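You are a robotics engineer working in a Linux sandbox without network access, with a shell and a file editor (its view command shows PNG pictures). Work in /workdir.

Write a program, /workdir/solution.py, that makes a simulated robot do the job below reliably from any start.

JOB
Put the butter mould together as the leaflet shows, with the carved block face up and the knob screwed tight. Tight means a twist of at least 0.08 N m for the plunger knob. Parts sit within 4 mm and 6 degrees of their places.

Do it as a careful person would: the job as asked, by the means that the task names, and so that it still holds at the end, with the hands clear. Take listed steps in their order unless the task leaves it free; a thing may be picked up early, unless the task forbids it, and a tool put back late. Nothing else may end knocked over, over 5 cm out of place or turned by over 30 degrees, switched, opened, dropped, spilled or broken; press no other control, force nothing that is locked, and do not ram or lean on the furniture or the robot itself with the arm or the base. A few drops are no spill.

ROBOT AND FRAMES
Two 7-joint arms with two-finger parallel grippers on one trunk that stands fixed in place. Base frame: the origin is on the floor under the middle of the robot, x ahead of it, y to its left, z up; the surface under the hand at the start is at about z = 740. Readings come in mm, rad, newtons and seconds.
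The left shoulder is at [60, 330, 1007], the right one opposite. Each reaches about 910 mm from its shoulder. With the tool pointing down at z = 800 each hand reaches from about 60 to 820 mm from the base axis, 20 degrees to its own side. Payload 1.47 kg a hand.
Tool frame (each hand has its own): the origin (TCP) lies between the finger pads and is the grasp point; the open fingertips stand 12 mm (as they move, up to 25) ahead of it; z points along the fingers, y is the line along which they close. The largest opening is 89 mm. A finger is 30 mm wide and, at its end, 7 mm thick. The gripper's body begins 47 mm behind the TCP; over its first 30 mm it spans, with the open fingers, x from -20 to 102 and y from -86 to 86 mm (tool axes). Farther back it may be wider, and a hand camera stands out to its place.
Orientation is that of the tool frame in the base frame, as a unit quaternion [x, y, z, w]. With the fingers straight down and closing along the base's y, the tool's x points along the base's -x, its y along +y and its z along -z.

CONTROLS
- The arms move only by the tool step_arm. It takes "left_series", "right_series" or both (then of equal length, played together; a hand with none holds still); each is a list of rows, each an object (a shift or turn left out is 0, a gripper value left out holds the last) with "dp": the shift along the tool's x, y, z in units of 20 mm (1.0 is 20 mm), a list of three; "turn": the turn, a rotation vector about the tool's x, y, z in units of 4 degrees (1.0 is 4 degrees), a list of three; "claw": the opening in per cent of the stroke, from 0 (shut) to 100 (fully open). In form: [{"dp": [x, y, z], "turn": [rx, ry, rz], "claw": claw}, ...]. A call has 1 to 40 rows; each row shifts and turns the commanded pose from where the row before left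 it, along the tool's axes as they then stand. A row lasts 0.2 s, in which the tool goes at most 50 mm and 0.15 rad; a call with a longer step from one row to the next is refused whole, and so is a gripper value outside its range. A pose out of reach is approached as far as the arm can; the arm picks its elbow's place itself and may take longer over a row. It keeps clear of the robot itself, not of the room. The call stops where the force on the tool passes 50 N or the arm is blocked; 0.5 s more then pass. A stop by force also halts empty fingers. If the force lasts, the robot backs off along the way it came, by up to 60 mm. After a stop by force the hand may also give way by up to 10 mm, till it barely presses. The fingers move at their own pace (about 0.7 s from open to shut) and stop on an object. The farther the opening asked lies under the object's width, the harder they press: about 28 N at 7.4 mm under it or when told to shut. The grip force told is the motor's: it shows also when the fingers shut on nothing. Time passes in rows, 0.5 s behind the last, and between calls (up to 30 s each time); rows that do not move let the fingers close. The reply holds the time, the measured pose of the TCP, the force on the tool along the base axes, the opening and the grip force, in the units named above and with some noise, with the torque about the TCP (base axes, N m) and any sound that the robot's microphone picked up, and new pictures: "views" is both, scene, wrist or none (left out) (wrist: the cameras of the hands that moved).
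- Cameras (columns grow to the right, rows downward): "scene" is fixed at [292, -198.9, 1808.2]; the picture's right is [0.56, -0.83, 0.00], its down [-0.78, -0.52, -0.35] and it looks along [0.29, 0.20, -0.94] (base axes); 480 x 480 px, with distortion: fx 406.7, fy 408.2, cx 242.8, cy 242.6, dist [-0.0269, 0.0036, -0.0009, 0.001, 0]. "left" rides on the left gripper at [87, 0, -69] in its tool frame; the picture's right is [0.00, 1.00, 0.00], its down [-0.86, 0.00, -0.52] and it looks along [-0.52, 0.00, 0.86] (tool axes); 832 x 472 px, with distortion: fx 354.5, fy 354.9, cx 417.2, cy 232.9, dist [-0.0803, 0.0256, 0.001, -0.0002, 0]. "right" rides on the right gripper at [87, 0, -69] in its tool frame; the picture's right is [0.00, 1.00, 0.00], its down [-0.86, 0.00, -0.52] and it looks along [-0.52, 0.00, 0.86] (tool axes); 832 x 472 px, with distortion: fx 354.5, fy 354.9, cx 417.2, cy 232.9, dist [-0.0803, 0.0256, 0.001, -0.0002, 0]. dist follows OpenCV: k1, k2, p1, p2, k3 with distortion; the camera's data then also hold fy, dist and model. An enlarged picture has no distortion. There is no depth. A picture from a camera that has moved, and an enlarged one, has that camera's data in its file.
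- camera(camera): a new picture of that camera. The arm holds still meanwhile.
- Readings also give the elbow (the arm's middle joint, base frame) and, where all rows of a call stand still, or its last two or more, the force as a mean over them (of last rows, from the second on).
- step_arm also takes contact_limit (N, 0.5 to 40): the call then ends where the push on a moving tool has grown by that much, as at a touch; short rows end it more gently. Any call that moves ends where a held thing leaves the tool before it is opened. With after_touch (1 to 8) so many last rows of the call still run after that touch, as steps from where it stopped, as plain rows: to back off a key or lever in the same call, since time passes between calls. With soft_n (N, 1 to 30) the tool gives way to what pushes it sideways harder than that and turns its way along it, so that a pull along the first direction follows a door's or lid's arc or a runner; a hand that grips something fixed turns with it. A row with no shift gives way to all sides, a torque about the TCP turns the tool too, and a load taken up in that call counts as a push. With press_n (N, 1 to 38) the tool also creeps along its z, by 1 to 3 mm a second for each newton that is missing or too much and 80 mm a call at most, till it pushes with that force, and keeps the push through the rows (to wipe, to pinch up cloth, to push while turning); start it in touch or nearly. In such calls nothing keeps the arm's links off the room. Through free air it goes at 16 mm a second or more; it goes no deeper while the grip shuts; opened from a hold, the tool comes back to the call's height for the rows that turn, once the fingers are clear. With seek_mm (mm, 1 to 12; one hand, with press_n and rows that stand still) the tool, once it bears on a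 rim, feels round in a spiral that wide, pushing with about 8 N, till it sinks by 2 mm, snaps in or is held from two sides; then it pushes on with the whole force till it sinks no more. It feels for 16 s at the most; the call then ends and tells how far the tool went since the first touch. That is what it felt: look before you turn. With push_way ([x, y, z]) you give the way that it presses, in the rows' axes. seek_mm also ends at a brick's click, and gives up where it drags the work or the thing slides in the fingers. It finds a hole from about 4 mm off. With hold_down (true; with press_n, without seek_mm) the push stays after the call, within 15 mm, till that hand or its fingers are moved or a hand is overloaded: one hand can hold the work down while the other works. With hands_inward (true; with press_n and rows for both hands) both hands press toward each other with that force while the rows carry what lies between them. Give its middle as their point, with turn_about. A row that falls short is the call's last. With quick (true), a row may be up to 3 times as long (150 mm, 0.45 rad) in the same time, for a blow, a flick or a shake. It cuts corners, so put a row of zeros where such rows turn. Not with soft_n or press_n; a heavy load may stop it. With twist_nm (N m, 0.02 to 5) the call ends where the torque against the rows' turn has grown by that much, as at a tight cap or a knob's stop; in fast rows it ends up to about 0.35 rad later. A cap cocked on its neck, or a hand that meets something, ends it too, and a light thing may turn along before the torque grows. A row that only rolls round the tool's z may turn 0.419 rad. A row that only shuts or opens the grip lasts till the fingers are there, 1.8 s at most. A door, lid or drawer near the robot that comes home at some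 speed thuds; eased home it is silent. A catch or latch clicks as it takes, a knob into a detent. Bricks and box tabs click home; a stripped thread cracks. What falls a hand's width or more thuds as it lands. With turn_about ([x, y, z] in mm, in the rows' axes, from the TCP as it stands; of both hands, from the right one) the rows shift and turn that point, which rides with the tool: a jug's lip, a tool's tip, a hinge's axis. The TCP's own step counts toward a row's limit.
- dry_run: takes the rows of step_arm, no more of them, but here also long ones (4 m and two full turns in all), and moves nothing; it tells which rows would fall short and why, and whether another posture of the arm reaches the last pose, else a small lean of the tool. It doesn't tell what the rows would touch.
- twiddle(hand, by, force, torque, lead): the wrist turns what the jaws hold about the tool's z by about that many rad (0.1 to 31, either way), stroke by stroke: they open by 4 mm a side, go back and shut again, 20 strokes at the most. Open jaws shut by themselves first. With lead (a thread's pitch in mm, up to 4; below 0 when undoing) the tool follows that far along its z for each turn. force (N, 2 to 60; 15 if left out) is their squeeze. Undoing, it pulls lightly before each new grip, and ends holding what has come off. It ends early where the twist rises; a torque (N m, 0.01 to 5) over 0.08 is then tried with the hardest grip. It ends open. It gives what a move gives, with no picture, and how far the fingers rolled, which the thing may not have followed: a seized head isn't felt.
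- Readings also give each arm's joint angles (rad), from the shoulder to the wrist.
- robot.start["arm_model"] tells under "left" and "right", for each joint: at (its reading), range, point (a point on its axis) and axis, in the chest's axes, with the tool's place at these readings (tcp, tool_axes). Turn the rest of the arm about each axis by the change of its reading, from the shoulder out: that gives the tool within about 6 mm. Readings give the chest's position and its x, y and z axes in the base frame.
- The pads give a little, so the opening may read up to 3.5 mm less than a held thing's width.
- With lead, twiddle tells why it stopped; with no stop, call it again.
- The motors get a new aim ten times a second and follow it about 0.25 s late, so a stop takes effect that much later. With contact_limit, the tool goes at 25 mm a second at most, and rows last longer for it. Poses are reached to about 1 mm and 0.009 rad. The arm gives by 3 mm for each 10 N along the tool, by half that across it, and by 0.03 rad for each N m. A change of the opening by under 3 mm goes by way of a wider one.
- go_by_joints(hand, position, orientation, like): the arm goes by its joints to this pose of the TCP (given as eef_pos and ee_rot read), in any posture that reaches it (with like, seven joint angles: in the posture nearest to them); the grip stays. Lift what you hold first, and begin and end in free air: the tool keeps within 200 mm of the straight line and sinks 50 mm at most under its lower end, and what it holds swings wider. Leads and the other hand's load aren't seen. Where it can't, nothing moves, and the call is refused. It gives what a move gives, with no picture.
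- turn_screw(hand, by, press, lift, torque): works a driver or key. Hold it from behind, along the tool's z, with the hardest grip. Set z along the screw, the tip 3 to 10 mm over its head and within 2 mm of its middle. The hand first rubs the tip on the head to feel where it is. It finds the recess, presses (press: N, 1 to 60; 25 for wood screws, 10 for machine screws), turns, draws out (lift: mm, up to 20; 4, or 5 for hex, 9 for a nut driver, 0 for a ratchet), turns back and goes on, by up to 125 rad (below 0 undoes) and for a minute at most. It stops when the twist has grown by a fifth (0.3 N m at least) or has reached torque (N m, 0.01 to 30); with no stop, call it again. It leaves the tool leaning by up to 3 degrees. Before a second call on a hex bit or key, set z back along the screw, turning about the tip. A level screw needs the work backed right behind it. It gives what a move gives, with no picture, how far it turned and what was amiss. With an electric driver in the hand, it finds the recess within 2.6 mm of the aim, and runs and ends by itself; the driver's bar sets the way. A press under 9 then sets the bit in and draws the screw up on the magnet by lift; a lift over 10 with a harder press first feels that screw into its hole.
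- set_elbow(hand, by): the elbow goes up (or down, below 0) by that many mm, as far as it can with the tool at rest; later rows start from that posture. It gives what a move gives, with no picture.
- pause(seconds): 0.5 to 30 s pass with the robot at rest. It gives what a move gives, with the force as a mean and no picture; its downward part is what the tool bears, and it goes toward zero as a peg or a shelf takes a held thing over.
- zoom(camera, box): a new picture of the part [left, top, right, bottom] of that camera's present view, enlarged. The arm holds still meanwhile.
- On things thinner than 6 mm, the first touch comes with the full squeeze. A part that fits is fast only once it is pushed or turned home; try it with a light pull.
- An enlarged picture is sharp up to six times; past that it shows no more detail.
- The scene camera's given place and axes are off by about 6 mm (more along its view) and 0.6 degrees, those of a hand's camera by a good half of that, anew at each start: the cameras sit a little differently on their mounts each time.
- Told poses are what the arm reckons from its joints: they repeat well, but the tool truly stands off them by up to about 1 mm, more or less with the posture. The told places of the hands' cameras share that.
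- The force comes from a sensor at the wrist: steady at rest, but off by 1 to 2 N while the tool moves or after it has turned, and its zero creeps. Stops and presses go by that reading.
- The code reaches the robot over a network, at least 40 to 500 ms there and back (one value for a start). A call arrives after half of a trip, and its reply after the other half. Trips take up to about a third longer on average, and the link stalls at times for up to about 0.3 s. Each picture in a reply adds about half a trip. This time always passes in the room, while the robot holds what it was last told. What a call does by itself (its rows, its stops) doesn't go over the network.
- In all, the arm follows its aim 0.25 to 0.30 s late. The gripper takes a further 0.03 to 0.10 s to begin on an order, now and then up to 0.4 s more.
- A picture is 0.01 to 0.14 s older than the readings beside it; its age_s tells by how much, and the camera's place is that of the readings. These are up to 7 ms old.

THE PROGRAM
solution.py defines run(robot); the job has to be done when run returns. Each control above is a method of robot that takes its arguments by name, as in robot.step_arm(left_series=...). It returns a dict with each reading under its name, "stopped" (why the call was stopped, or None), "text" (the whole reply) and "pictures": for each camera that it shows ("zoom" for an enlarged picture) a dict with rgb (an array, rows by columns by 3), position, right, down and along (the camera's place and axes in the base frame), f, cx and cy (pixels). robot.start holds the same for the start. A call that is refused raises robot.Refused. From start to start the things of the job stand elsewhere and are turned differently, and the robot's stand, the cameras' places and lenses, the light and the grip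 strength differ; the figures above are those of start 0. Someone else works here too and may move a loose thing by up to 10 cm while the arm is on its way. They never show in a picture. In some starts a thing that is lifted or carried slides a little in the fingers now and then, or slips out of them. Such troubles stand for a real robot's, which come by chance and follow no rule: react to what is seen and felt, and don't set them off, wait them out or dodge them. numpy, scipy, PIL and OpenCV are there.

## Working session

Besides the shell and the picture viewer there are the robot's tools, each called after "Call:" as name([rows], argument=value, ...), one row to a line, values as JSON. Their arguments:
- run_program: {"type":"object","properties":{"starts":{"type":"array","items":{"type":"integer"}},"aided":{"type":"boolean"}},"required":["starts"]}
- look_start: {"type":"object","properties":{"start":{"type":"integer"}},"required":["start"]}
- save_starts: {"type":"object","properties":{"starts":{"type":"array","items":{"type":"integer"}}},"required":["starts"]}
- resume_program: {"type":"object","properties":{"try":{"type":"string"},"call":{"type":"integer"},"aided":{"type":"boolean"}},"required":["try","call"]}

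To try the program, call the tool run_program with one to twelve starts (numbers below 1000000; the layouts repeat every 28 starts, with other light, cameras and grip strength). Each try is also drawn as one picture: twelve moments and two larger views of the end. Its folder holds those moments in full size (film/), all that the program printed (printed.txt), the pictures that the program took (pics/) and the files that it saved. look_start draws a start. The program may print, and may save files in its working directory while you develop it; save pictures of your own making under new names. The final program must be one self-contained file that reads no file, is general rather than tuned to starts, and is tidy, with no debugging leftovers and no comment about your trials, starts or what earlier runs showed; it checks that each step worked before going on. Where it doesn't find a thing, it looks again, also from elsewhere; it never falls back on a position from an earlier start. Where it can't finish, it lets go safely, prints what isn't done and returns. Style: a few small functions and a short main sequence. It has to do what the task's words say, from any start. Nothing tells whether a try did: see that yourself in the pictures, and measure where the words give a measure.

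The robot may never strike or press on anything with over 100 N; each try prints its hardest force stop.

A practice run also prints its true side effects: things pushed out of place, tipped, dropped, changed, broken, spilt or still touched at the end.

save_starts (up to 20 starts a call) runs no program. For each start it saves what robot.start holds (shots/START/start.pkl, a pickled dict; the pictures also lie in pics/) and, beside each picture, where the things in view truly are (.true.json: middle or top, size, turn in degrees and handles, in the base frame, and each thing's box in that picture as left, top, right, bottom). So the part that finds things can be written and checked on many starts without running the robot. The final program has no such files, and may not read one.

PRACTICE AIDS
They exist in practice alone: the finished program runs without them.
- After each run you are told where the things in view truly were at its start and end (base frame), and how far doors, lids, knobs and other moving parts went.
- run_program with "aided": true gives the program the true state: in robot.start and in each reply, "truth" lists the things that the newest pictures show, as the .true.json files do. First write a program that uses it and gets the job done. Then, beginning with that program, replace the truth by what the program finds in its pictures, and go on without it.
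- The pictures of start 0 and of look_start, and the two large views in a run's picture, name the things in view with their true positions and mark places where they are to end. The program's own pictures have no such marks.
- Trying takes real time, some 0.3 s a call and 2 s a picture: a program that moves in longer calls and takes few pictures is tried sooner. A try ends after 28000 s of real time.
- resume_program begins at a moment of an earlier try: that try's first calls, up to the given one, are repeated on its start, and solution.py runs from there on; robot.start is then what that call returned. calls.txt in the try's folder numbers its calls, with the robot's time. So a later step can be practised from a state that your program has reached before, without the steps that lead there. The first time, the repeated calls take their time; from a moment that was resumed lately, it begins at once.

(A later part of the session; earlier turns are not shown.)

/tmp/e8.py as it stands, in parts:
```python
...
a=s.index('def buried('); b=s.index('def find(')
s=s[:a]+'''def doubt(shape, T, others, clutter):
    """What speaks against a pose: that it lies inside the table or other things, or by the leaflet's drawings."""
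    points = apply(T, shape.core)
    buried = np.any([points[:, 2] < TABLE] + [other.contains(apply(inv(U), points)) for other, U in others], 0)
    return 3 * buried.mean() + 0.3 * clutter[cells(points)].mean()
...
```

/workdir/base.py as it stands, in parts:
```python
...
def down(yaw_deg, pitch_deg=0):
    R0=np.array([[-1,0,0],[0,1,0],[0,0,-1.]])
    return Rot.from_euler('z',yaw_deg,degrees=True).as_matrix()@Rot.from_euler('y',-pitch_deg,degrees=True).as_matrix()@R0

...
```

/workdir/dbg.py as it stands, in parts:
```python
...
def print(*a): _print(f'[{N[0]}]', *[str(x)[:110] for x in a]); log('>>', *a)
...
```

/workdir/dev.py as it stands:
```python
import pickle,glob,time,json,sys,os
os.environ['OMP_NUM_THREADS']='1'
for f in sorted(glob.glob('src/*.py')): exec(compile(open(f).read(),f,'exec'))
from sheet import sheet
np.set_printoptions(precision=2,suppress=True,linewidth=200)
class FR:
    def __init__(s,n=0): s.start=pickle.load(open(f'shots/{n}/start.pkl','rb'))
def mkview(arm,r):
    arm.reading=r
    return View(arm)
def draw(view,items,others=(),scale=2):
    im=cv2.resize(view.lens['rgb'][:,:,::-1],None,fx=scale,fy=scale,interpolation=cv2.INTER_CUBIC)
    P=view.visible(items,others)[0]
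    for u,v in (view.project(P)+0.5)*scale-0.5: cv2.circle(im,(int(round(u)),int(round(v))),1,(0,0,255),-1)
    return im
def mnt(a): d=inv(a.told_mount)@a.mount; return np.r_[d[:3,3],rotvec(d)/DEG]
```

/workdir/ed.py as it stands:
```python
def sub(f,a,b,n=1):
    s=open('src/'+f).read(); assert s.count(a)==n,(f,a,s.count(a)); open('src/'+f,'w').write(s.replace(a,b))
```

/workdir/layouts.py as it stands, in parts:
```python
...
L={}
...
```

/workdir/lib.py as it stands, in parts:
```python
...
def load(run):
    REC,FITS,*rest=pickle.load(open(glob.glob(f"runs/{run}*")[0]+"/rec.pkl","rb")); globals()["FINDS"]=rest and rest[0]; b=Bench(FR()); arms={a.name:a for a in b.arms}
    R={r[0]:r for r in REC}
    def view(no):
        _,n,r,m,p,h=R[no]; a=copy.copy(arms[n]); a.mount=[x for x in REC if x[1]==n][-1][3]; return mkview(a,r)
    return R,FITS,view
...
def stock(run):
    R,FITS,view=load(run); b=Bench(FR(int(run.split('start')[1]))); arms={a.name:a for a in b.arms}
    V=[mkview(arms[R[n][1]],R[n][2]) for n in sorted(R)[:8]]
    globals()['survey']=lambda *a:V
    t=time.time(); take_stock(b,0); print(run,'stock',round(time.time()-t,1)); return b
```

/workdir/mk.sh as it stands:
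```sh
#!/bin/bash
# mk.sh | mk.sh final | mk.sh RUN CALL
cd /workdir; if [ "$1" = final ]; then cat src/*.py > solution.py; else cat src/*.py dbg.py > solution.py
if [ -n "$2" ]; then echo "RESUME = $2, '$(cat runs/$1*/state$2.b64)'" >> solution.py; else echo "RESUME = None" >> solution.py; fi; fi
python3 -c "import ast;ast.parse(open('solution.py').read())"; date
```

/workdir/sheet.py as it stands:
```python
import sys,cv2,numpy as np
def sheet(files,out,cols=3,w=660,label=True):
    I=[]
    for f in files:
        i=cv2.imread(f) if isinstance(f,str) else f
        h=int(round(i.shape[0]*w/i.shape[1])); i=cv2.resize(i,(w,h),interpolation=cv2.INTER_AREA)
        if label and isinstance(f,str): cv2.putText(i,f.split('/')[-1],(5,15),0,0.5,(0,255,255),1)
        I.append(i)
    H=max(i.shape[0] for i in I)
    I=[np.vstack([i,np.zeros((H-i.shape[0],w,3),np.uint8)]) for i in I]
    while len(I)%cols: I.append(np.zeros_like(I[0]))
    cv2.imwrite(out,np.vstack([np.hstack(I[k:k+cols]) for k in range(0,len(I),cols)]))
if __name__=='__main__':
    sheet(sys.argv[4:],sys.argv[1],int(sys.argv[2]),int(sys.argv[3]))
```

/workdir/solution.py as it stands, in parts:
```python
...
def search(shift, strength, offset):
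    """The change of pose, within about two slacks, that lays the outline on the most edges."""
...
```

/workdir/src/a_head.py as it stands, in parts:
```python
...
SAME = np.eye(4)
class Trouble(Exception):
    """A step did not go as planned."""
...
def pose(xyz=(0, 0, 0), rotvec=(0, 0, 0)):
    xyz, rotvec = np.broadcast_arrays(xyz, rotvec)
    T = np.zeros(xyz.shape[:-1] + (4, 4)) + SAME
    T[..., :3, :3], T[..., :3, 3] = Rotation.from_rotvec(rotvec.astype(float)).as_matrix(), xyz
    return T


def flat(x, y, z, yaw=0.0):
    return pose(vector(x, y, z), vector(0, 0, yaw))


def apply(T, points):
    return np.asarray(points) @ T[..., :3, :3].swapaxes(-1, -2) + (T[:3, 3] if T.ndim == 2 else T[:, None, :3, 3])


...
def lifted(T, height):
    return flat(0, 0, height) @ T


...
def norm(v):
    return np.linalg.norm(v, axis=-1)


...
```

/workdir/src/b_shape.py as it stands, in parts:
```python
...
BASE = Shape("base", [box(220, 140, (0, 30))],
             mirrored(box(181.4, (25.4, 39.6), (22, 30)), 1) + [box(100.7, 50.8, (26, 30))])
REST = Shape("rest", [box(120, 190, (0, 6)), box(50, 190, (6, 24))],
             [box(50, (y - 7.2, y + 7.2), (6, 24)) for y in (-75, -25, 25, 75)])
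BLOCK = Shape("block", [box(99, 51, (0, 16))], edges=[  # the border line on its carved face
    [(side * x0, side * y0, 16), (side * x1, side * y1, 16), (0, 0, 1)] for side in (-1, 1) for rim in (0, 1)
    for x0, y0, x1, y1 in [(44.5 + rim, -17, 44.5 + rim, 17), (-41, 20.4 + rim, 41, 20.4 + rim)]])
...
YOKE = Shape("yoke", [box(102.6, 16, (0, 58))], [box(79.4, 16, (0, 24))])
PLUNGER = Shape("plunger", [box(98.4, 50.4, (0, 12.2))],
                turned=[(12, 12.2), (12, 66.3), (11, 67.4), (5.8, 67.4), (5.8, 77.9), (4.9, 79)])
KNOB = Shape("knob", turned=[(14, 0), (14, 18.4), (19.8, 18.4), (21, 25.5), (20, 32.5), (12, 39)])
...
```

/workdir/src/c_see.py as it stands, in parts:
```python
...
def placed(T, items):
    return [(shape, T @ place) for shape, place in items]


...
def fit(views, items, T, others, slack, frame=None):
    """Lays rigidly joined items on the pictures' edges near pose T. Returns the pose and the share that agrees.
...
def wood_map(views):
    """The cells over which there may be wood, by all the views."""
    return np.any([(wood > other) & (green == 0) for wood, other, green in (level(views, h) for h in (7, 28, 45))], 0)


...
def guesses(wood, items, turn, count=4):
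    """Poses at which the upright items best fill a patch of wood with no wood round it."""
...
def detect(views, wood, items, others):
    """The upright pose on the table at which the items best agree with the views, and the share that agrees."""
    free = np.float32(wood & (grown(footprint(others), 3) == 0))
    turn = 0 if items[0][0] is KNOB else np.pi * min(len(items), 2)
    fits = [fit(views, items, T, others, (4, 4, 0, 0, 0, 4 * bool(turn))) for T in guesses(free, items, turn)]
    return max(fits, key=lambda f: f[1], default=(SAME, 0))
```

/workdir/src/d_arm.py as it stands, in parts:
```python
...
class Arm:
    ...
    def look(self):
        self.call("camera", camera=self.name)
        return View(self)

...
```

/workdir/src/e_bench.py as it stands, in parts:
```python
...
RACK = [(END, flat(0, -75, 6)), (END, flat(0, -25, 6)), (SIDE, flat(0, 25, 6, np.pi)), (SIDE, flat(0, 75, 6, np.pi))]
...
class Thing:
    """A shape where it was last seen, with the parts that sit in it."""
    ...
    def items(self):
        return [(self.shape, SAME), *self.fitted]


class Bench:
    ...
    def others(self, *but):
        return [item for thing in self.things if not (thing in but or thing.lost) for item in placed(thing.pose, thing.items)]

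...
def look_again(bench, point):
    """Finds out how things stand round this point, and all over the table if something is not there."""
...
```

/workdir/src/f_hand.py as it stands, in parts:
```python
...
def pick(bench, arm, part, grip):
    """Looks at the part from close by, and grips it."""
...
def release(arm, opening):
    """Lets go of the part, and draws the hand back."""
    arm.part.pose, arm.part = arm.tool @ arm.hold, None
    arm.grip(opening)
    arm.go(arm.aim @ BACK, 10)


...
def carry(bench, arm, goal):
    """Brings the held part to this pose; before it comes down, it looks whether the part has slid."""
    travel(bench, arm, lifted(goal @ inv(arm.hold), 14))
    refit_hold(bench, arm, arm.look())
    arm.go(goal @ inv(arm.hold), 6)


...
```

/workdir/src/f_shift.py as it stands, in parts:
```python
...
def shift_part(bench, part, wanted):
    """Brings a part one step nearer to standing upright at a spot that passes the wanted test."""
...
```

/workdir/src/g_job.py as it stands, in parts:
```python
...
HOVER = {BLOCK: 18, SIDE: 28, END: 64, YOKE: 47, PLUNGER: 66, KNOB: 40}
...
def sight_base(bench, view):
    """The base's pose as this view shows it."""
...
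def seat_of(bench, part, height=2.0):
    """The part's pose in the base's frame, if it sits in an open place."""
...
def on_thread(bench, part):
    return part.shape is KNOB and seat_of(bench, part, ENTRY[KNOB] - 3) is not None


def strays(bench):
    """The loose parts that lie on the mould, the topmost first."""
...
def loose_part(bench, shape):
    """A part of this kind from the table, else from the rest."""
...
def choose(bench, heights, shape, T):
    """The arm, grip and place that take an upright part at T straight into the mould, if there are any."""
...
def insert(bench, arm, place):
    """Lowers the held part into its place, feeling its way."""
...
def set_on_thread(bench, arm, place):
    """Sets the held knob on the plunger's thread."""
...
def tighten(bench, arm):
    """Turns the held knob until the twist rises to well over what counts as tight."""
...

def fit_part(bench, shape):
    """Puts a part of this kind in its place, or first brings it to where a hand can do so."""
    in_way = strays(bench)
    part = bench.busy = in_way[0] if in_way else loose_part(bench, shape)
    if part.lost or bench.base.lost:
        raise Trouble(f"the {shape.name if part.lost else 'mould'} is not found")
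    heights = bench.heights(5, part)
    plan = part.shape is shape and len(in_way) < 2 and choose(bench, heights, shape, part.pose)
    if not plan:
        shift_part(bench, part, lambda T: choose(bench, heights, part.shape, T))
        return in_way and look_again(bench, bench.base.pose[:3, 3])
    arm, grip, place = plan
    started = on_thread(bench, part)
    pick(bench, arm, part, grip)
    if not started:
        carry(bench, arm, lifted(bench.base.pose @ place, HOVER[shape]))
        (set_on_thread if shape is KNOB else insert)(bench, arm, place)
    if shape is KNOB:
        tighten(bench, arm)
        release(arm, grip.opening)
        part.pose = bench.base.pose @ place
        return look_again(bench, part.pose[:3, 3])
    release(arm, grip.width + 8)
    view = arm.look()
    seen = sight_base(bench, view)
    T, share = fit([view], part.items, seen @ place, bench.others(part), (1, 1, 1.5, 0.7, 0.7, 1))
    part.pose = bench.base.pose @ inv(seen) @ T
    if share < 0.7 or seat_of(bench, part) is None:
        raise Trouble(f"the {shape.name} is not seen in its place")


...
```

```bash
cd /workdir; cat lib.py; ls runs | tail -20; grep -l "left the tool" runs/03*/log.txt runs/02[5-9]*/log.txt
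```

```text
exec(open('dev.py').read())
import copy
SH={s.name:s for s in (BASE,REST,BLOCK,SIDE,END,YOKE,PLUNGER,KNOB)}
def load(run):
    REC,FITS,*rest=pickle.load(open(glob.glob(f"runs/{run}*")[0]+"/rec.pkl","rb")); globals()["FINDS"]=rest and rest[0]; b=Bench(FR()); arms={a.name:a for a in b.arms}
    R={r[0]:r for r in REC}
    def view(no):
        _,n,r,m,p,h=R[no]; a=copy.copy(arms[n]); a.mount=[x for x in REC if x[1]==n][-1][3]; return mkview(a,r)
    return R,FITS,view
def named(l): return [(SH[n],P) for n,P in l]
class Stop(Exception): pass
def stock(run):
    R,FITS,view=load(run); b=Bench(FR(int(run.split('start')[1]))); arms={a.name:a for a in b.arms}
    V=[mkview(arms[R[n][1]],R[n][2]) for n in sorted(R)[:8]]
    globals()['survey']=lambda *a:V
    t=time.time(); take_stock(b,0); print(run,'stock',round(time.time()-t,1)); return b
023_start13
024_start18
024_start22
025_start28
025_start46
025_start51
026_start10
027_start10
028_start10
029_start10
030_start30
030_start31
030_start35
030_start40
031_start29
031_start32
031_start36
031_start37
031_start43
031_start54
runs/030_start31/log.txt
runs/030_start35/log.txt
runs/031_start32/log.txt
runs/031_start36/log.txt
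runs/025_start46/log.txt
```

```bash
cd /workdir && for f in runs/03*/log.txt; do echo "== $f"; grep -n -B2 -A3 "left the tool" $f | cut -c1-260; done | head -120
```

```text
== runs/030_start30/log.txt
== runs/030_start31/log.txt
93-   fit pick 69 side 0.94 [ 0.6   0.08 -0.45] [-0.01  0.07 -0.18]
94-70 155s/253 l carry/travel/go 3 [659.1 380.  846. ] F [ 0.1  0.1 -1.1] M [0.01 0.01 0.  ] w 12.9 21.3  
95:71 160s/259 l carry/travel 29 [550.9 168.7 904.3] F [-0.9 -0.4  0.1] M [ 0.02 -0.11  0.  ] w 4.9 0.1 stopped in row 18 (left hand): the held thing left the tool 
96->> the side slipped out
97-== state 71 recover () cpu 31
98-72 161s/260 l recover/look_again/look_round/travel/go 3 [551.6 170.2 942.8] F [-0.1  0.5 -0.2] M [-0.09 -0.02  0.  ] w 4.9 0.0  
--
388-   fit pick 258 plunger 0.81 [ 0.52 -0.28 -0.03] [0.03 0.01 0.23]
389-259 551s/805 r carry/travel/go 2 [720.8 -89.7 824.3] F [-0.4 -0.4 -0.6] M [ 0.06 -0.06 -0.01] w 23.9 23.0  
390:260 555s/810 r carry/travel 23 [566.8 -21.1 944.1] F [ 0.2 -0.1 -1.2] M [-0.02  0.01  0.01] w 14.8 0.0 stopped in row 15 (right hand): the held thing left the tool 
391->> the plunger slipped out
392-== state 260 recover () cpu 55
393-261 556s/811 r recover/look_again/look_round/travel/go 4 [566.3 -19.4 991.4] F [ 0.1 -0.2 -0.1] M [0.03 0.02 0.  ] w 14.8 0.0  
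== runs/030_start35/log.txt
34-   fit pick 37 block 0.96 [ 0.37  0.15 -0.25] [-0.    0.05 -0.5 ]
35-38 96s/158 r shift_part/set_down/carry/travel/go 2 [762.8 -41.8 782.3] F [ 0.   0.4 -0.5] M [-0.06 -0.01 -0.01] w 50.8 27.1  
36:39 98s/161 r shift_part/set_down/carry/travel 6 [684.6 -28.9 791.9] F [0.5 0.2 0. ] M [-0.03  0.08 -0.01] w 42.0 0.0 stopped in row 6 (right hand): the held thing left the tool 
37->> the block slipped out
38-== state 39 recover () cpu 30
39-40 99s/162 r recover/look_again/look_round/travel/go 3 [684.9 -29.5 821. ] F [ 0.6  0.2 -0.1] M [-0.03  0.07 -0.02] w 42.0 0.0  
--
311-   fit pick 200 yoke 0.91 [-0.77  0.29 -0.36] [-0.02  0.01 -0.25]
312-201 361s/581 r carry/travel/go 2 [ 749.6 -240.6  826.3] F [-0.6  0.4 -0.5] M [-0.06 -0.09 -0.01] w 16.0 24.8  
313:202 363s/584 r carry/travel 22 [ 683.  -158.2  826.8] F [-0.1  0.8  0.8] M [-0.09 -0.02  0.02] w 6.1 0.0 stopped in row 9 (right hand): the held thing left the tool 
314->> the yoke slipped out
315-== state 202 recover () cpu 50
316-203 364s/585 r recover/look_again/look_round/travel/go 2 [ 684.2 -160.   850.4] F [0.  0.1 0.1] M [-0.02  0.01  0.  ] w 6.1 0.1  
== runs/030_start40/log.txt
== runs/031_start29/log.txt
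== runs/031_start32/log.txt
227-   fit sight_base 145 base 0.92 [ 0.41 -0.3  -0.16] [0.13 0.04 0.02]
228-146 300s/437 r insert/line_up/go 3 [344.9 114.9 902.3] F [-0.1 -0.1 -0.5] M [ 0.02 -0.02  0.  ] w 16.0 19.5  
229:147 304s/442 r insert/feel 19 [344.9 115.5 880.2] F [ 0.   0.  -0.1] M [0. 0. 0.] w 7.6 0.1 stopped in row 13 (right hand): the held thing left the tool 
230->> the yoke slipped out
231-== state 147 recover () cpu 42
232-148 305s/444 r recover/look_again/look_round/travel/make_room/park/go 2 [345.1 114.9 960.6] F [ 0.1  0.  -0.1] M [-0.02  0.01 -0.01] w 7.6 0.1  
--
249-   fit pick 163 yoke 0.90 [-0.13 -0.49 -0.28] [ 0.07  0.   -0.07]
250-164 342s/497 r carry/travel/go 4 [538.1 -63.7 864.6] F [ 0.1 -0.2 -0.2] M [0.03 0.01 0.01] w 13.3 2.0  
251:165 343s/498 r carry/travel 14 [537.6 -59.8 864.5] F [-0.4  0.9  0.1] M [-0.09 -0.02  0.01] w 7.2 0.0 stopped in row 2 (right hand): the held thing left the tool 
252->> the yoke slipped out
253-== state 165 recover () cpu 48
254-166 344s/499 r recover/look_again/look_round/travel/go 2 [538.1 -61.4 887.2] F [ 0.  -0.1 -0.3] M [0.01 0.02 0.  ] w 7.2 0.1  
== runs/031_start36/log.txt
198->> the yoke slipped out
199-== state 131 recover () cpu 33
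200:132 258s/382 r recover/look_again/look_round/travel/go 2 [ 442.7 -206.5  828.3] F [-0.2  0.2  0.3] M [-0.02 -0.02  0.  ] w 8.0 0.0 stopped in row 2 (right hand): the held thing left the tool 
201:>> the right arm stopped in row 2 (right hand): the held thing left the tool; the commanded pose is now the measured one
202-== state 132 recover () cpu 33
203-133 260s/383 r recover/look_again/look_round/travel/go 2 [ 442.2 -206.1  849. ] F [-0.3  0.   0.1] M [-0.01 -0.03 -0.01] w 8.0 0.0  
204-134 264s/387 r recover/look_again/look_round/travel 20 [ 435.8 -276.   964.2] F [0.3 0.2 0.4] M [-0.04  0.04 -0.01] w 88.7 0.0  
== runs/031_start37/log.txt
== runs/031_start43/log.txt
== runs/031_start54/log.txt
```

```bash
cd /workdir && cat layouts.py; python3 -c "
from layouts import L
for n in range(28):
    b=[t for t in L[n] if 'block' in t['name']][0]
    print(n,{k:v for k,v in b.items() if k not in ('box','handles')})
"; cat dev.py | head -60
```

```text
import json,glob,pickle
L={}
for n in range(28):
    T={}
    for f in glob.glob(f'shots/{n}/pics/*.true.json'):
        for t in (lambda j: j['things'] if isinstance(j,dict) else j)(json.load(open(f))): T[(t['name'],tuple(t['centre']))]=t
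    L[n]=list(T.values())
if __name__=='__main__':
    for n in L:
        s=f'{n:2d}'
        for name in ['mould base','drying rest','carved block','butter plunger','mould yoke','plunger knob']:
            for t in L[n]:
                if t['name']==name: s+=f" {name.split()[1][:2]}({t['centre'][0]:.0f},{t['centre'][1]:.0f},{t['yaw']:.0f})"
        print(s)
    print({t['name'] for n in L for t in L[n]})
    for n in L: print(n,[(t['name'],t['centre'][:2],t['yaw']) for t in L[n] if t['name'] not in ['mould base','drying rest','carved block','butter plunger','mould yoke','plunger knob','long side','end piece']],end='; ')
0 {'name': 'carved block', 'centre': [669.0, -183.0, 748.0], 'size': [99.0, 51.0, 16.0], 'yaw': 4.0, 'tilt': 0, 'foot_top_z': [740.0, 756.0]}
1 {'name': 'carved block', 'centre': [564.0, -184.0, 748.0], 'size': [99.0, 51.0, 16.0], 'yaw': -112.0, 'tilt': 0, 'foot_top_z': [740.0, 756.0]}
2 {'name': 'carved block', 'centre': [635.0, -236.0, 748.0], 'size': [99.0, 51.0, 16.0], 'yaw': 40.0, 'tilt': 0, 'foot_top_z': [740.0, 756.0]}
3 {'name': 'carved block', 'centre': [706.0, 173.0, 748.0], 'size': [99.0, 51.0, 16.0], 'yaw': -18.0, 'tilt': 0, 'foot_top_z': [740.0, 756.0]}
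4 {'name': 'carved block', 'centre': [671.0, -55.0, 748.0], 'size': [99.0, 51.0, 16.0], 'yaw': -144.0, 'tilt': 0, 'foot_top_z': [740.0, 756.0]}
5 {'name': 'carved block', 'centre': [438.0, -13.0, 748.0], 'size': [99.0, 51.0, 16.0], 'yaw': -78.0, 'tilt': 0, 'foot_top_z': [740.0, 756.0]}
6 {'name': 'carved block', 'centre': [799.0, -269.0, 748.0], 'size': [99.0, 51.0, 16.0], 'yaw': -43.0, 'tilt': 0, 'foot_top_z': [740.0, 756.0]}
7 {'name': 'carved block', 'centre': [769.0, -42.0, 748.0], 'size': [99.0, 51.0, 16.0], 'yaw': -10.0, 'tilt': 0, 'foot_top_z': [740.0, 756.0]}
8 {'name': 'carved block', 'centre': [441.0, -30.0, 748.0], 'size': [99.0, 51.0, 16.0], 'yaw': 57.0, 'tilt': 0, 'foot_top_z': [740.0, 756.0]}
9 {'name': 'carved block', 'centre': [569.0, -234.0, 748.0], 'size': [99.0, 51.0, 16.0], 'yaw': -18.0, 'tilt': 0, 'foot_top_z': [740.0, 756.0]}
10 {'name': 'carved block', 'centre': [388.0, -124.0, 748.0], 'size': [99.0, 51.0, 16.0], 'yaw': 163.0, 'tilt': 0, 'foot_top_z': [740.0, 756.0]}
11 {'name': 'carved block', 'centre': [410.0, 35.0, 748.0], 'size': [99.0, 51.0, 16.0], 'yaw': -61.0, 'tilt': 0, 'foot_top_z': [740.0, 756.0]}
12 {'name': 'carved block', 'centre': [468.0, 86.0, 748.0], 'size': [99.0, 51.0, 16.0], 'yaw': 13.0, 'tilt': 0, 'foot_top_z': [740.0, 756.0]}
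13 {'name': 'carved block', 'centre': [417.0, -240.0, 748.0], 'size': [99.0, 51.0, 16.0], 'yaw': 43.0, 'tilt': 0, 'foot_top_z': [740.0, 756.0]}
14 {'name': 'carved block', 'centre': [758.0, -342.0, 748.0], 'size': [99.0, 51.0, 16.0], 'yaw': 157.0, 'tilt': 0, 'foot_top_z': [740.0, 756.0]}
15 {'name': 'carved block', 'centre': [711.0, -30.0, 748.0], 'size': [99.0, 51.0, 16.0], 'yaw': 118.0, 'tilt': 0, 'foot_top_z': [740.0, 756.0]}
16 {'name': 'carved block', 'centre': [514.0, -294.0, 748.0], 'size': [99.0, 51.0, 16.0], 'yaw': -84.0, 'tilt': 0, 'foot_top_z': [740.0, 756.0]}
17 {'name': 'carved block', 'centre': [585.0, 25.0, 748.0], 'size': [99.0, 51.0, 16.0], 'yaw': -75.0, 'tilt': 0, 'foot_top_z': [740.0, 756.0]}
18 {'name': 'carved block', 'centre': [896.0, -163.0, 748.0], 'size': [99.0, 51.0, 16.0], 'yaw': -105.0, 'tilt': 0, 'foot_top_z': [740.0, 756.0]}
19 {'name': 'carved block', 'centre': [515.0, -93.0, 748.0], 'size': [99.0, 51.0, 16.0], 'yaw': -46.0, 'tilt': 0, 'foot_top_z': [740.0, 756.0]}
20 {'name': 'carved block', 'centre': [598.0, -408.0, 748.0], 'size': [99.0, 51.0, 16.0], 'yaw': -162.0, 'tilt': 0, 'foot_top_z': [740.0, 756.0]}
21 {'name': 'carved block', 'centre': [692.0, -117.0, 748.0], 'size': [99.0, 51.0, 16.0], 'yaw': 84.0, 'tilt': 0, 'foot_top_z': [740.0, 756.0]}
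22 {'name': 'carved block', 'centre': [840.0, 21.0, 748.0], 'size': [99.0, 51.0, 16.0], 'yaw': -27.0, 'tilt': 0, 'foot_top_z': [740.0, 756.0]}
23 {'name': 'carved block', 'centre': [665.0, -119.0, 748.0], 'size': [99.0, 51.0, 16.0], 'yaw': 30.0, 'tilt': 0, 'foot_top_z': [740.0, 756.0]}
24 {'name': 'carved block', 'centre': [693.0, 161.0, 748.0], 'size': [99.0, 51.0, 16.0], 'yaw': -126.0, 'tilt': 0, 'foot_top_z': [740.0, 756.0]}
25 {'name': 'carved block', 'centre': [641.0, -242.0, 748.0], 'size': [99.0, 51.0, 16.0], 'yaw': -47.0, 'tilt': 0, 'foot_top_z': [740.0, 756.0]}
26 {'name': 'carved block', 'centre': [562.0, -257.0, 748.0], 'size': [99.0, 51.0, 16.0], 'yaw': 26.0, 'tilt': 0, 'foot_top_z': [740.0, 756.0]}
27 {'name': 'carved block', 'centre': [496.0, -393.0, 748.0], 'size': [99.0, 51.0, 16.0], 'yaw': 112.0, 'tilt': 0, 'foot_top_z': [740.0, 756.0]}
import pickle,glob,time,json,sys,os
os.environ['OMP_NUM_THREADS']='1'
for f in sorted(glob.glob('src/*.py')): exec(compile(open(f).read(),f,'exec'))
from sheet import sheet
np.set_printoptions(precision=2,suppress=True,linewidth=200)
class FR:
    def __init__(s,n=0): s.start=pickle.load(open(f'shots/{n}/start.pkl','rb'))
def mkview(arm,r):
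    arm.reading=r
    return View(arm)
def draw(view,items,others=(),scale=2):
    im=cv2.resize(view.lens['rgb'][:,:,::-1],None,fx=scale,fy=scale,interpolation=cv2.INTER_CUBIC)
    P=view.visible(items,others)[0]
    for u,v in (view.project(P)+0.5)*scale-0.5: cv2.circle(im,(int(round(u)),int(round(v))),1,(0,0,255),-1)
    return im
def mnt(a): d=inv(a.told_mount)@a.mount; return np.r_[d[:3,3],rotvec(d)/DEG]
```

```bash
cd /workdir && cat > /tmp/e1.py <<'EOF'
from ed import sub
sub('src/c_see.py','''    fits = [fit(views, items, T, others, (4, 4, 0, 0, 0, 4 * bool(turn))) for T in guesses(free, items, turn)]
    return max(fits, key=lambda f: f[1], default=(SAME, 0))
''','''    starts, fits = guesses(free, items, turn), [(SAME, 0)]
    for aside in (0, -16, 16):  # a patch that is seen from one side only is smeared
        if max(share for _, share in fits) < 0.75:
            fits += [fit(views, items, T @ flat(0, aside, 0), others, (4, 4, 0, 0, 0, 4 * bool(turn))) for T in starts]
    return max(fits, key=lambda f: f[1])
''')
sub('src/g_job.py','''def fit_part(bench, shape):
    """Puts a part of this kind in its place, or first brings it to where a hand can do so."""
    in_way = strays(bench)
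    part = bench.busy = in_way[0] if in_way else loose_part(bench, shape)
    if part.lost or bench.base.lost:
        raise Trouble(f"the {shape.name if part.lost else 'mould'} is not found")
    heights = bench.heights(5, part)
    plan = part.shape is shape and len(in_way) < 2 and choose(bench, heights, shape, part.pose)
    if not plan:
        shift_part(bench, part, lambda T: choose(bench, heights, part.shape, T))
        return in_way and look_again(bench, bench.base.pose[:3, 3])
    arm, grip, place = plan
    started = on_thread(bench, part)
    pick(bench, arm, part, grip)
    if not started:
        carry(bench, arm, lifted(bench.base.pose @ place, HOVER[shape]))
        (set_on_thread if shape is KNOB else insert)(bench, arm, place)
    if shape is KNOB:
        tighten(bench, arm)
        release(arm, grip.opening)
        part.pose = bench.base.pose @ place
        return look_again(bench, part.pose[:3, 3])
    release(arm, grip.width + 8)
    view = arm.look()
    seen = sight_base(bench, view)
    T, share = fit([view], part.items, seen @ place, bench.others(part), (1, 1, 1.5, 0.7, 0.7, 1))
    part.pose = bench.base.pose @ inv(seen) @ T
    if share < 0.7 or seat_of(bench, part) is None:
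        raise Trouble(f"the {shape.name} is not seen in its place")
''','''def screw_on(bench, part, arm, grip, place):
    """Takes the knob to the thread, unless it sits there already, and screws it down."""
    started = on_thread(bench, part)
    pick(bench, arm, part, grip)
    if not started:
        carry(bench, arm, lifted(bench.base.pose @ place, HOVER[KNOB]))
        set_on_thread(bench, arm, place)
    tighten(bench, arm)
    release(arm, grip.opening)
    part.pose = bench.base.pose @ place
    look_again(bench, part.pose[:3, 3])


def put_in(bench, part, arm, grip, place):
    """Takes a part to its place, and checks that it sits there."""
    pick(bench, arm, part, grip)
    carry(bench, arm, lifted(bench.base.pose @ place, HOVER[part.shape]))
    insert(bench, arm, place)
    release(arm, grip.width + 8)
    view = arm.look()
    seen = sight_base(bench, view)
    T, share = fit([view], part.items, seen @ place, bench.others(part), (1, 1, 1.5, 0.7, 0.7, 1))
    part.pose = bench.base.pose @ inv(seen) @ T
    if share < 0.7 or seat_of(bench, part) is None:
        raise Trouble(f"the {part.shape.name} is not seen in its place")


def fit_part(bench, shape):
    """Puts a part of this kind in its place, or first brings it to where a hand can do so."""
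    in_way = strays(bench)
    part = bench.busy = in_way[0] if in_way else loose_part(bench, shape)
    if part.lost or bench.base.lost:
        raise Trouble(f"the {shape.name if part.lost else 'mould'} is not found")
    heights = bench.heights(5, part)
    plan = part.shape is shape and len(in_way) < 2 and choose(bench, heights, shape, part.pose)
    if plan:
        (screw_on if shape is KNOB else put_in)(bench, part, *plan)
    else:
        shift_part(bench, part, lambda T: choose(bench, heights, part.shape, T))
        if in_way:
            look_again(bench, bench.base.pose[:3, 3])
''')
EOF
PYTHONPATH=. python3 /tmp/e1.py
cat > t24.py <<'EOF'
exec(open('lib.py').read())
from layouts import L
for run in sys.argv[1:]:
    try:
        b=stock(run)
    except Trouble as e: print(run,e); continue
    n=int(run.split('start')[1])%28
    out=[]
    for th in b.things:
        c=apply(th.pose,th.shape.middle)
        d=min(norm(np.array(t['centre'][:2])-c[:2]) for t in L[n] if th.shape.name in t['name'])
        out.append(f'{th.shape.name} {d:.1f}')
    print('   ',out)
EOF
(python3 t24.py 031_start54 031_start29 031_start32 > /tmp/o1 2>&1 & python3 t24.py 031_start36 031_start37 031_start43 > /tmp/o2 2>&1; wait); cat /tmp/o1 /tmp/o2; nproc; python3 -m pyflakes --version 2>&1 | head -1
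```

```text
Traceback (most recent call last):
  File "/workdir/t24.py", line 5, in <module>
    b=stock(run)
  File "<string>", line 13, in stock
  File "<string>", line 7, in __init__
FileNotFoundError: [Errno 2] No such file or directory: 'shots/54/start.pkl'
Traceback (most recent call last):
  File "/workdir/t24.py", line 5, in <module>
    b=stock(run)
  File "<string>", line 13, in stock
  File "<string>", line 7, in __init__
FileNotFoundError: [Errno 2] No such file or directory: 'shots/36/start.pkl'
2
python3.13: No module named pyflakesTraceback (most recent call last):
  File "/tmp/e1.py", line 2, in <module>
    sub('src/c_see.py','''    fits = [fit(views, items, T, others, (4, 4, 0, 0, 0, 4 * bool(turn))) for T in guesses(free, items, turn)]
    ~~~^^^^^^^^^^^^^^^^^^^^^^^^^^^^^^^^^^^^^^^^^^^^^^^^^^^^^^^^^^^^^^^^^^^^^^^^^^^^^^^^^^^^^^^^^^^^^^^^^^^^^^^^^^^^^^^^^^^^^^^^^^^^^^^^^
        return max(fits, key=lambda f: f[1], default=(SAME, 0))
        ^^^^^^^^^^^^^^^^^^^^^^^^^^^^^^^^^^^^^^^^^^^^^^^^^^^^^^^
    ...<4 lines>...
        return max(fits, key=lambda f: f[1])
        ^^^^^^^^^^^^^^^^^^^^^^^^^^^^^^^^^^^^
    ''')
    ^^^^
  File "/workdir/ed.py", line 2, in sub
    s=open('src/'+f).read(); assert s.count(a)==n,(f,a,s.count(a)); open('src/'+f,'w').write(s.replace(a,b))
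      ~~~~^^^^^^^^^^
FileNotFoundError: [Errno 2] No such file or directory: 'src/src/c_see.py'
```

```bash
cd /workdir && sed -i "s#sub('src/#sub('#" /tmp/e1.py && PYTHONPATH=. python3 /tmp/e1.py
cat > t24.py <<'EOF'
exec(open('lib.py').read())
from layouts import L
for run in sys.argv[1:]:
    R,F,view=load(run); n=int(run.split('start')[1])%28
    V=[view(k) for k in sorted(R)[:8]]; wood=wood_map(V); known=[]; out=[]; t0=time.time()
    for shape in (BASE, REST, PLUNGER, BLOCK, YOKE, YOKE, KNOB):
        th=Thing(shape,SAME,RACK if shape is REST else ())
        T,share=detect(V,wood,th.items,known); known+=placed(T,th.items)
        c=apply(T,shape.middle)
        d=min(norm(np.array(t['centre'][:2])-c[:2]) for t in L[n] if shape.name in t['name'])
        out.append(f'{shape.name} {share:.2f} {d:.1f}')
    print(run,out,round(time.time()-t0))
EOF
(python3 t24.py 031_start54 031_start29 031_start32 030_start30 030_start31 > /tmp/o1 2>&1 & python3 t24.py 031_start36 031_start37 031_start43 030_start35 030_start40 > /tmp/o2 2>&1; wait); cat /tmp/o1 /tmp/o2
```

```text
031_start54 ['base 0.95 1.0', 'rest 0.92 0.7', 'plunger 0.89 0.5', 'block 0.89 0.6', 'yoke 0.91 1.2', 'yoke 0.88 1.0', 'knob 0.81 0.6'] 16
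031_start29 ['base 0.96 1.8', 'rest 0.95 0.8', 'plunger 0.90 2.2', 'block 0.93 1.1', 'yoke 0.94 1.2', 'yoke 0.93 2.3', 'knob 0.77 0.7'] 14
031_start32 ['base 0.97 0.4', 'rest 0.94 0.9', 'plunger 0.89 0.1', 'block 0.95 0.5', 'yoke 0.93 0.2', 'yoke 0.92 0.6', 'knob 0.90 0.7'] 14
Traceback (most recent call last):
  File "/workdir/t24.py", line 10, in <module>
    d=min(norm(np.array(t['centre'][:2])-c[:2]) for t in L[n] if shape.name in t['name'])
ValueError: min() iterable argument is empty
031_start36 ['base 0.96 0.3', 'rest 0.94 0.5', 'plunger 0.80 2.3', 'block 0.92 0.4', 'yoke 0.96 0.2', 'yoke 0.92 1.5', 'knob 0.84 2.1'] 16
031_start37 ['base 0.97 0.4', 'rest 0.95 0.3', 'plunger 0.90 0.5', 'block 0.96 0.2', 'yoke 0.94 0.7', 'yoke 0.92 0.5', 'knob 0.85 0.4'] 15
031_start43 ['base 0.97 1.0', 'rest 0.91 1.6', 'plunger 0.86 1.8', 'block 0.93 0.4', 'yoke 0.90 0.3', 'yoke 0.88 0.7', 'knob 0.82 0.6'] 14
030_start35 ['base 0.94 0.7', 'rest 0.92 0.8', 'plunger 0.90 0.3', 'block 0.91 0.3', 'yoke 0.91 0.6', 'yoke 0.89 0.8', 'knob 0.85 0.8'] 12
Traceback (most recent call last):
  File "/workdir/t24.py", line 10, in <module>
    d=min(norm(np.array(t['centre'][:2])-c[:2]) for t in L[n] if shape.name in t['name'])
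ValueError: min() iterable argument is empty
```

```bash
cd /workdir && ./mk.sh final && python3 - <<'EOF'
import ast,re,collections
s=open('solution.py').read(); t=ast.parse(s)
names=collections.Counter(re.findall(r'[A-Za-z_]\w*',s))
defs=set()
for n in ast.walk(t):
    if isinstance(n,(ast.FunctionDef,ast.ClassDef)): defs.add(n.name)
    if isinstance(n,ast.Name) and isinstance(n.ctx,ast.Store): defs.add(n.id)
    if isinstance(n,ast.Attribute) and isinstance(n.ctx,ast.Store): defs.add(n.attr)
    if isinstance(n,ast.alias): defs.add(n.asname or n.name)
print('once:',[d for d in defs if names[d]<2])
for f in ast.walk(t):
    if isinstance(f,ast.FunctionDef):
        loads={n.id for n in ast.walk(f) if isinstance(n,ast.Name) and isinstance(n.ctx,ast.Load)}
        st={n.id for n in ast.walk(f) if isinstance(n,ast.Name) and isinstance(n.ctx,ast.Store)}|{a.arg for a in f.args.args}
        u=st-loads-{'_','self'}
        if u: print(f.name,u)
print(max(len(l) for l in s.splitlines()), sum(len(l)>125 for l in s.splitlines()), len(s.splitlines()))
print(sorted(((f.end_lineno-f.lineno+1,f.name) for f in ast.walk(t) if isinstance(f,ast.FunctionDef)),reverse=True)[:6])
print([l for l in s.splitlines() if re.search(r'open\(|pickle|import os|truth|start \d',l)])
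EOF
```

```text
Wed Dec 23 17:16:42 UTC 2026
once: ['run']
136 8 1547
[(32, 'base_moves'), (24, 'takes'), (24, 'calibrate'), (21, 'pick'), (21, 'find'), (20, 'take_stock')]
[]
```

Call:
run_program(starts=[33,34,39,42])

```text
start 33: the program ran to its end; ended at 581 s after 211 calls; force stops 0; side effects: none; picture: runs/032_start33/film.png
truly, at the start (base frame, mm): mould base middle [635.0, 53.0, 755.0], turned 167.0 degrees; carved block middle [438.0, -13.0, 748.0], turned -78.0 degrees; long side middle [585.0, 278.0, 776.0], turned 114.0 degrees; end piece middle [494.0, 236.0, 778.0], turned -66.0 degrees; mould yoke middle [555.0, -379.0, 769.0], turned 147.0 degrees; long side middle [631.0, 299.0, 776.0], turned 114.0 degrees; end piece middle [540.0, 257.0, 778.0], turned -66.0 degrees; mould yoke middle [770.0, -351.0, 769.0], turned -146.0 degrees; butter plunger middle [498.0, -205.0, 779.0], turned 19.0 degrees; plunger knob middle [603.0, -166.0, 759.0], turned 21.0 degrees; drying rest middle [563.0, 268.0, 752.0], turned -66.0 degrees
truly, at the end (base frame, mm): mould base middle [559.0, 19.0, 755.0], turned 107.0 degrees; long side middle [591.0, 29.0, 792.0], turned 107.0 degrees; end piece middle [542.0, 73.0, 802.0], turned 17.0 degrees; mould yoke middle [582.0, -53.0, 822.0], turned -163.0 degrees; long side middle [528.0, 10.0, 792.0], turned -73.0 degrees; end piece middle [576.0, -35.0, 802.0], turned 17.0 degrees; mould yoke middle [537.0, 92.0, 822.0], turned -163.0 degrees; butter plunger middle [559.0, 19.0, 821.0], turned 108.0 degrees; plunger knob middle [559.0, 19.0, 869.0], turned 148.0 degrees; drying rest middle [563.0, 268.0, 752.0], turned -66.0 degrees
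The mould is together, and the knob is tight.

start 34: the program ran to its end; ended at 600 s after 249 calls; force stops 0; side effects: none; picture: runs/032_start34/film.png
truly, at the start (base frame, mm): mould base middle [672.0, 42.0, 755.0], turned 116.0 degrees; carved block middle [799.0, -269.0, 748.0], turned -43.0 degrees; long side middle [578.0, 317.0, 776.0], turned 117.0 degrees; end piece middle [489.0, 272.0, 778.0], turned -63.0 degrees; mould yoke middle [740.0, -157.0, 769.0], turned -25.0 degrees; long side middle [622.0, 340.0, 776.0], turned 117.0 degrees; end piece middle [533.0, 294.0, 778.0], turned -63.0 degrees; mould yoke middle [526.0, 20.0, 769.0], turned 88.0 degrees; butter plunger middle [564.0, -194.0, 779.0], turned 171.0 degrees; plunger knob middle [488.0, -273.0, 759.0], turned -19.0 degrees; drying rest middle [555.0, 306.0, 752.0], turned -63.0 degrees
truly, at the end (base frame, mm): mould base middle [480.0, 41.0, 755.0], turned 116.0 degrees; long side middle [509.0, 56.0, 792.0], turned 116.0 degrees; end piece middle [454.0, 92.0, 802.0], turned 26.0 degrees; mould yoke middle [447.0, 110.0, 822.0], turned 26.0 degrees; long side middle [450.0, 28.0, 792.0], turned -64.0 degrees; end piece middle [504.0, -9.0, 802.0], turned 26.0 degrees; mould yoke middle [513.0, -27.0, 822.0], turned 26.0 degrees; butter plunger middle [479.0, 43.0, 821.0], turned 117.0 degrees; plunger knob middle [479.0, 43.0, 869.0], turned 116.0 degrees; drying rest middle [555.0, 305.0, 752.0], turned -63.0 degrees
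the side slipped out
the left arm stopped in row 2 (left hand): the held thing left the tool; the commanded pose is now the measured one
The mould is together, and the knob is tight.

start 39: the program ran to its end; ended at 550 s after 219 calls; force stops 0; side effects: none; picture: runs/032_start39/film.png
truly, at the start (base frame, mm): mould base middle [627.0, 31.0, 755.0], turned -81.0 degrees; carved block middle [410.0, 35.0, 748.0], turned -61.0 degrees; long side middle [608.0, 285.0, 776.0], turned 121.0 degrees; end piece middle [522.0, 233.0, 778.0], turned -59.0 degrees; mould yoke middle [631.0, -170.0, 769.0], turned 144.0 degrees; long side middle [650.0, 311.0, 776.0], turned 121.0 degrees; end piece middle [565.0, 259.0, 778.0], turned -59.0 degrees; mould yoke middle [494.0, -305.0, 769.0], turned 32.0 degrees; butter plunger middle [783.0, -392.0, 779.0], turned -9.0 degrees; plunger knob middle [448.0, -170.0, 759.0], turned 178.0 degrees; drying rest middle [586.0, 272.0, 752.0], turned -59.0 degrees
truly, at the end (base frame, mm): mould base middle [540.0, 20.0, 755.0], turned -81.0 degrees; long side middle [573.0, 25.0, 792.0], turned 99.0 degrees; end piece middle [532.0, 76.0, 802.0], turned 9.0 degrees; mould yoke middle [529.0, 95.0, 822.0], turned -171.0 degrees; long side middle [508.0, 15.0, 792.0], turned -81.0 degrees; end piece middle [549.0, -36.0, 802.0], turned 9.0 degrees; mould yoke middle [552.0, -55.0, 822.0], turned 9.0 degrees; butter plunger middle [540.0, 21.0, 821.0], turned 98.0 degrees; plunger knob middle [540.0, 21.0, 869.0], turned -49.0 degrees; drying rest middle [586.0, 272.0, 752.0], turned -59.0 degrees
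The mould is together, and the knob is tight.

start 42: the program ran to its end; ended at 587 s after 208 calls; force stops 0; side effects: none; picture: runs/032_start42/film.png
truly, at the start (base frame, mm): mould base middle [445.0, 204.0, 755.0], turned -177.0 degrees; carved block middle [758.0, -342.0, 748.0], turned 157.0 degrees; long side middle [651.0, 402.0, 776.0], turned 97.0 degrees; end piece middle [551.0, 389.0, 778.0], turned -83.0 degrees; mould yoke middle [558.0, -337.0, 769.0], turned 38.0 degrees; long side middle [700.0, 408.0, 776.0], turned 97.0 degrees; end piece middle [601.0, 396.0, 778.0], turned -83.0 degrees; mould yoke middle [513.0, 3.0, 769.0], turned -166.0 degrees; butter plunger middle [711.0, 169.0, 779.0], turned -85.0 degrees; plunger knob middle [670.0, -10.0, 759.0], turned 27.0 degrees; drying rest middle [626.0, 399.0, 752.0], turned -83.0 degrees
truly, at the end (base frame, mm): mould base middle [401.0, 119.0, 755.0], turned 167.0 degrees; long side middle [408.0, 151.0, 792.0], turned 167.0 degrees; end piece middle [346.0, 132.0, 802.0], turned -103.0 degrees; mould yoke middle [327.0, 136.0, 822.0], turned 77.0 degrees; long side middle [393.0, 87.0, 792.0], turned -13.0 degrees; end piece middle [456.0, 107.0, 802.0], turned -103.0 degrees; mould yoke middle [475.0, 103.0, 822.0], turned -103.0 degrees; butter plunger middle [401.0, 119.0, 821.0], turned -11.0 degrees; plunger knob middle [401.0, 119.0, 869.0], turned 154.0 degrees; drying rest middle [626.0, 399.0, 752.0], turned -83.0 degrees
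The mould is together, and the knob is tight.
```

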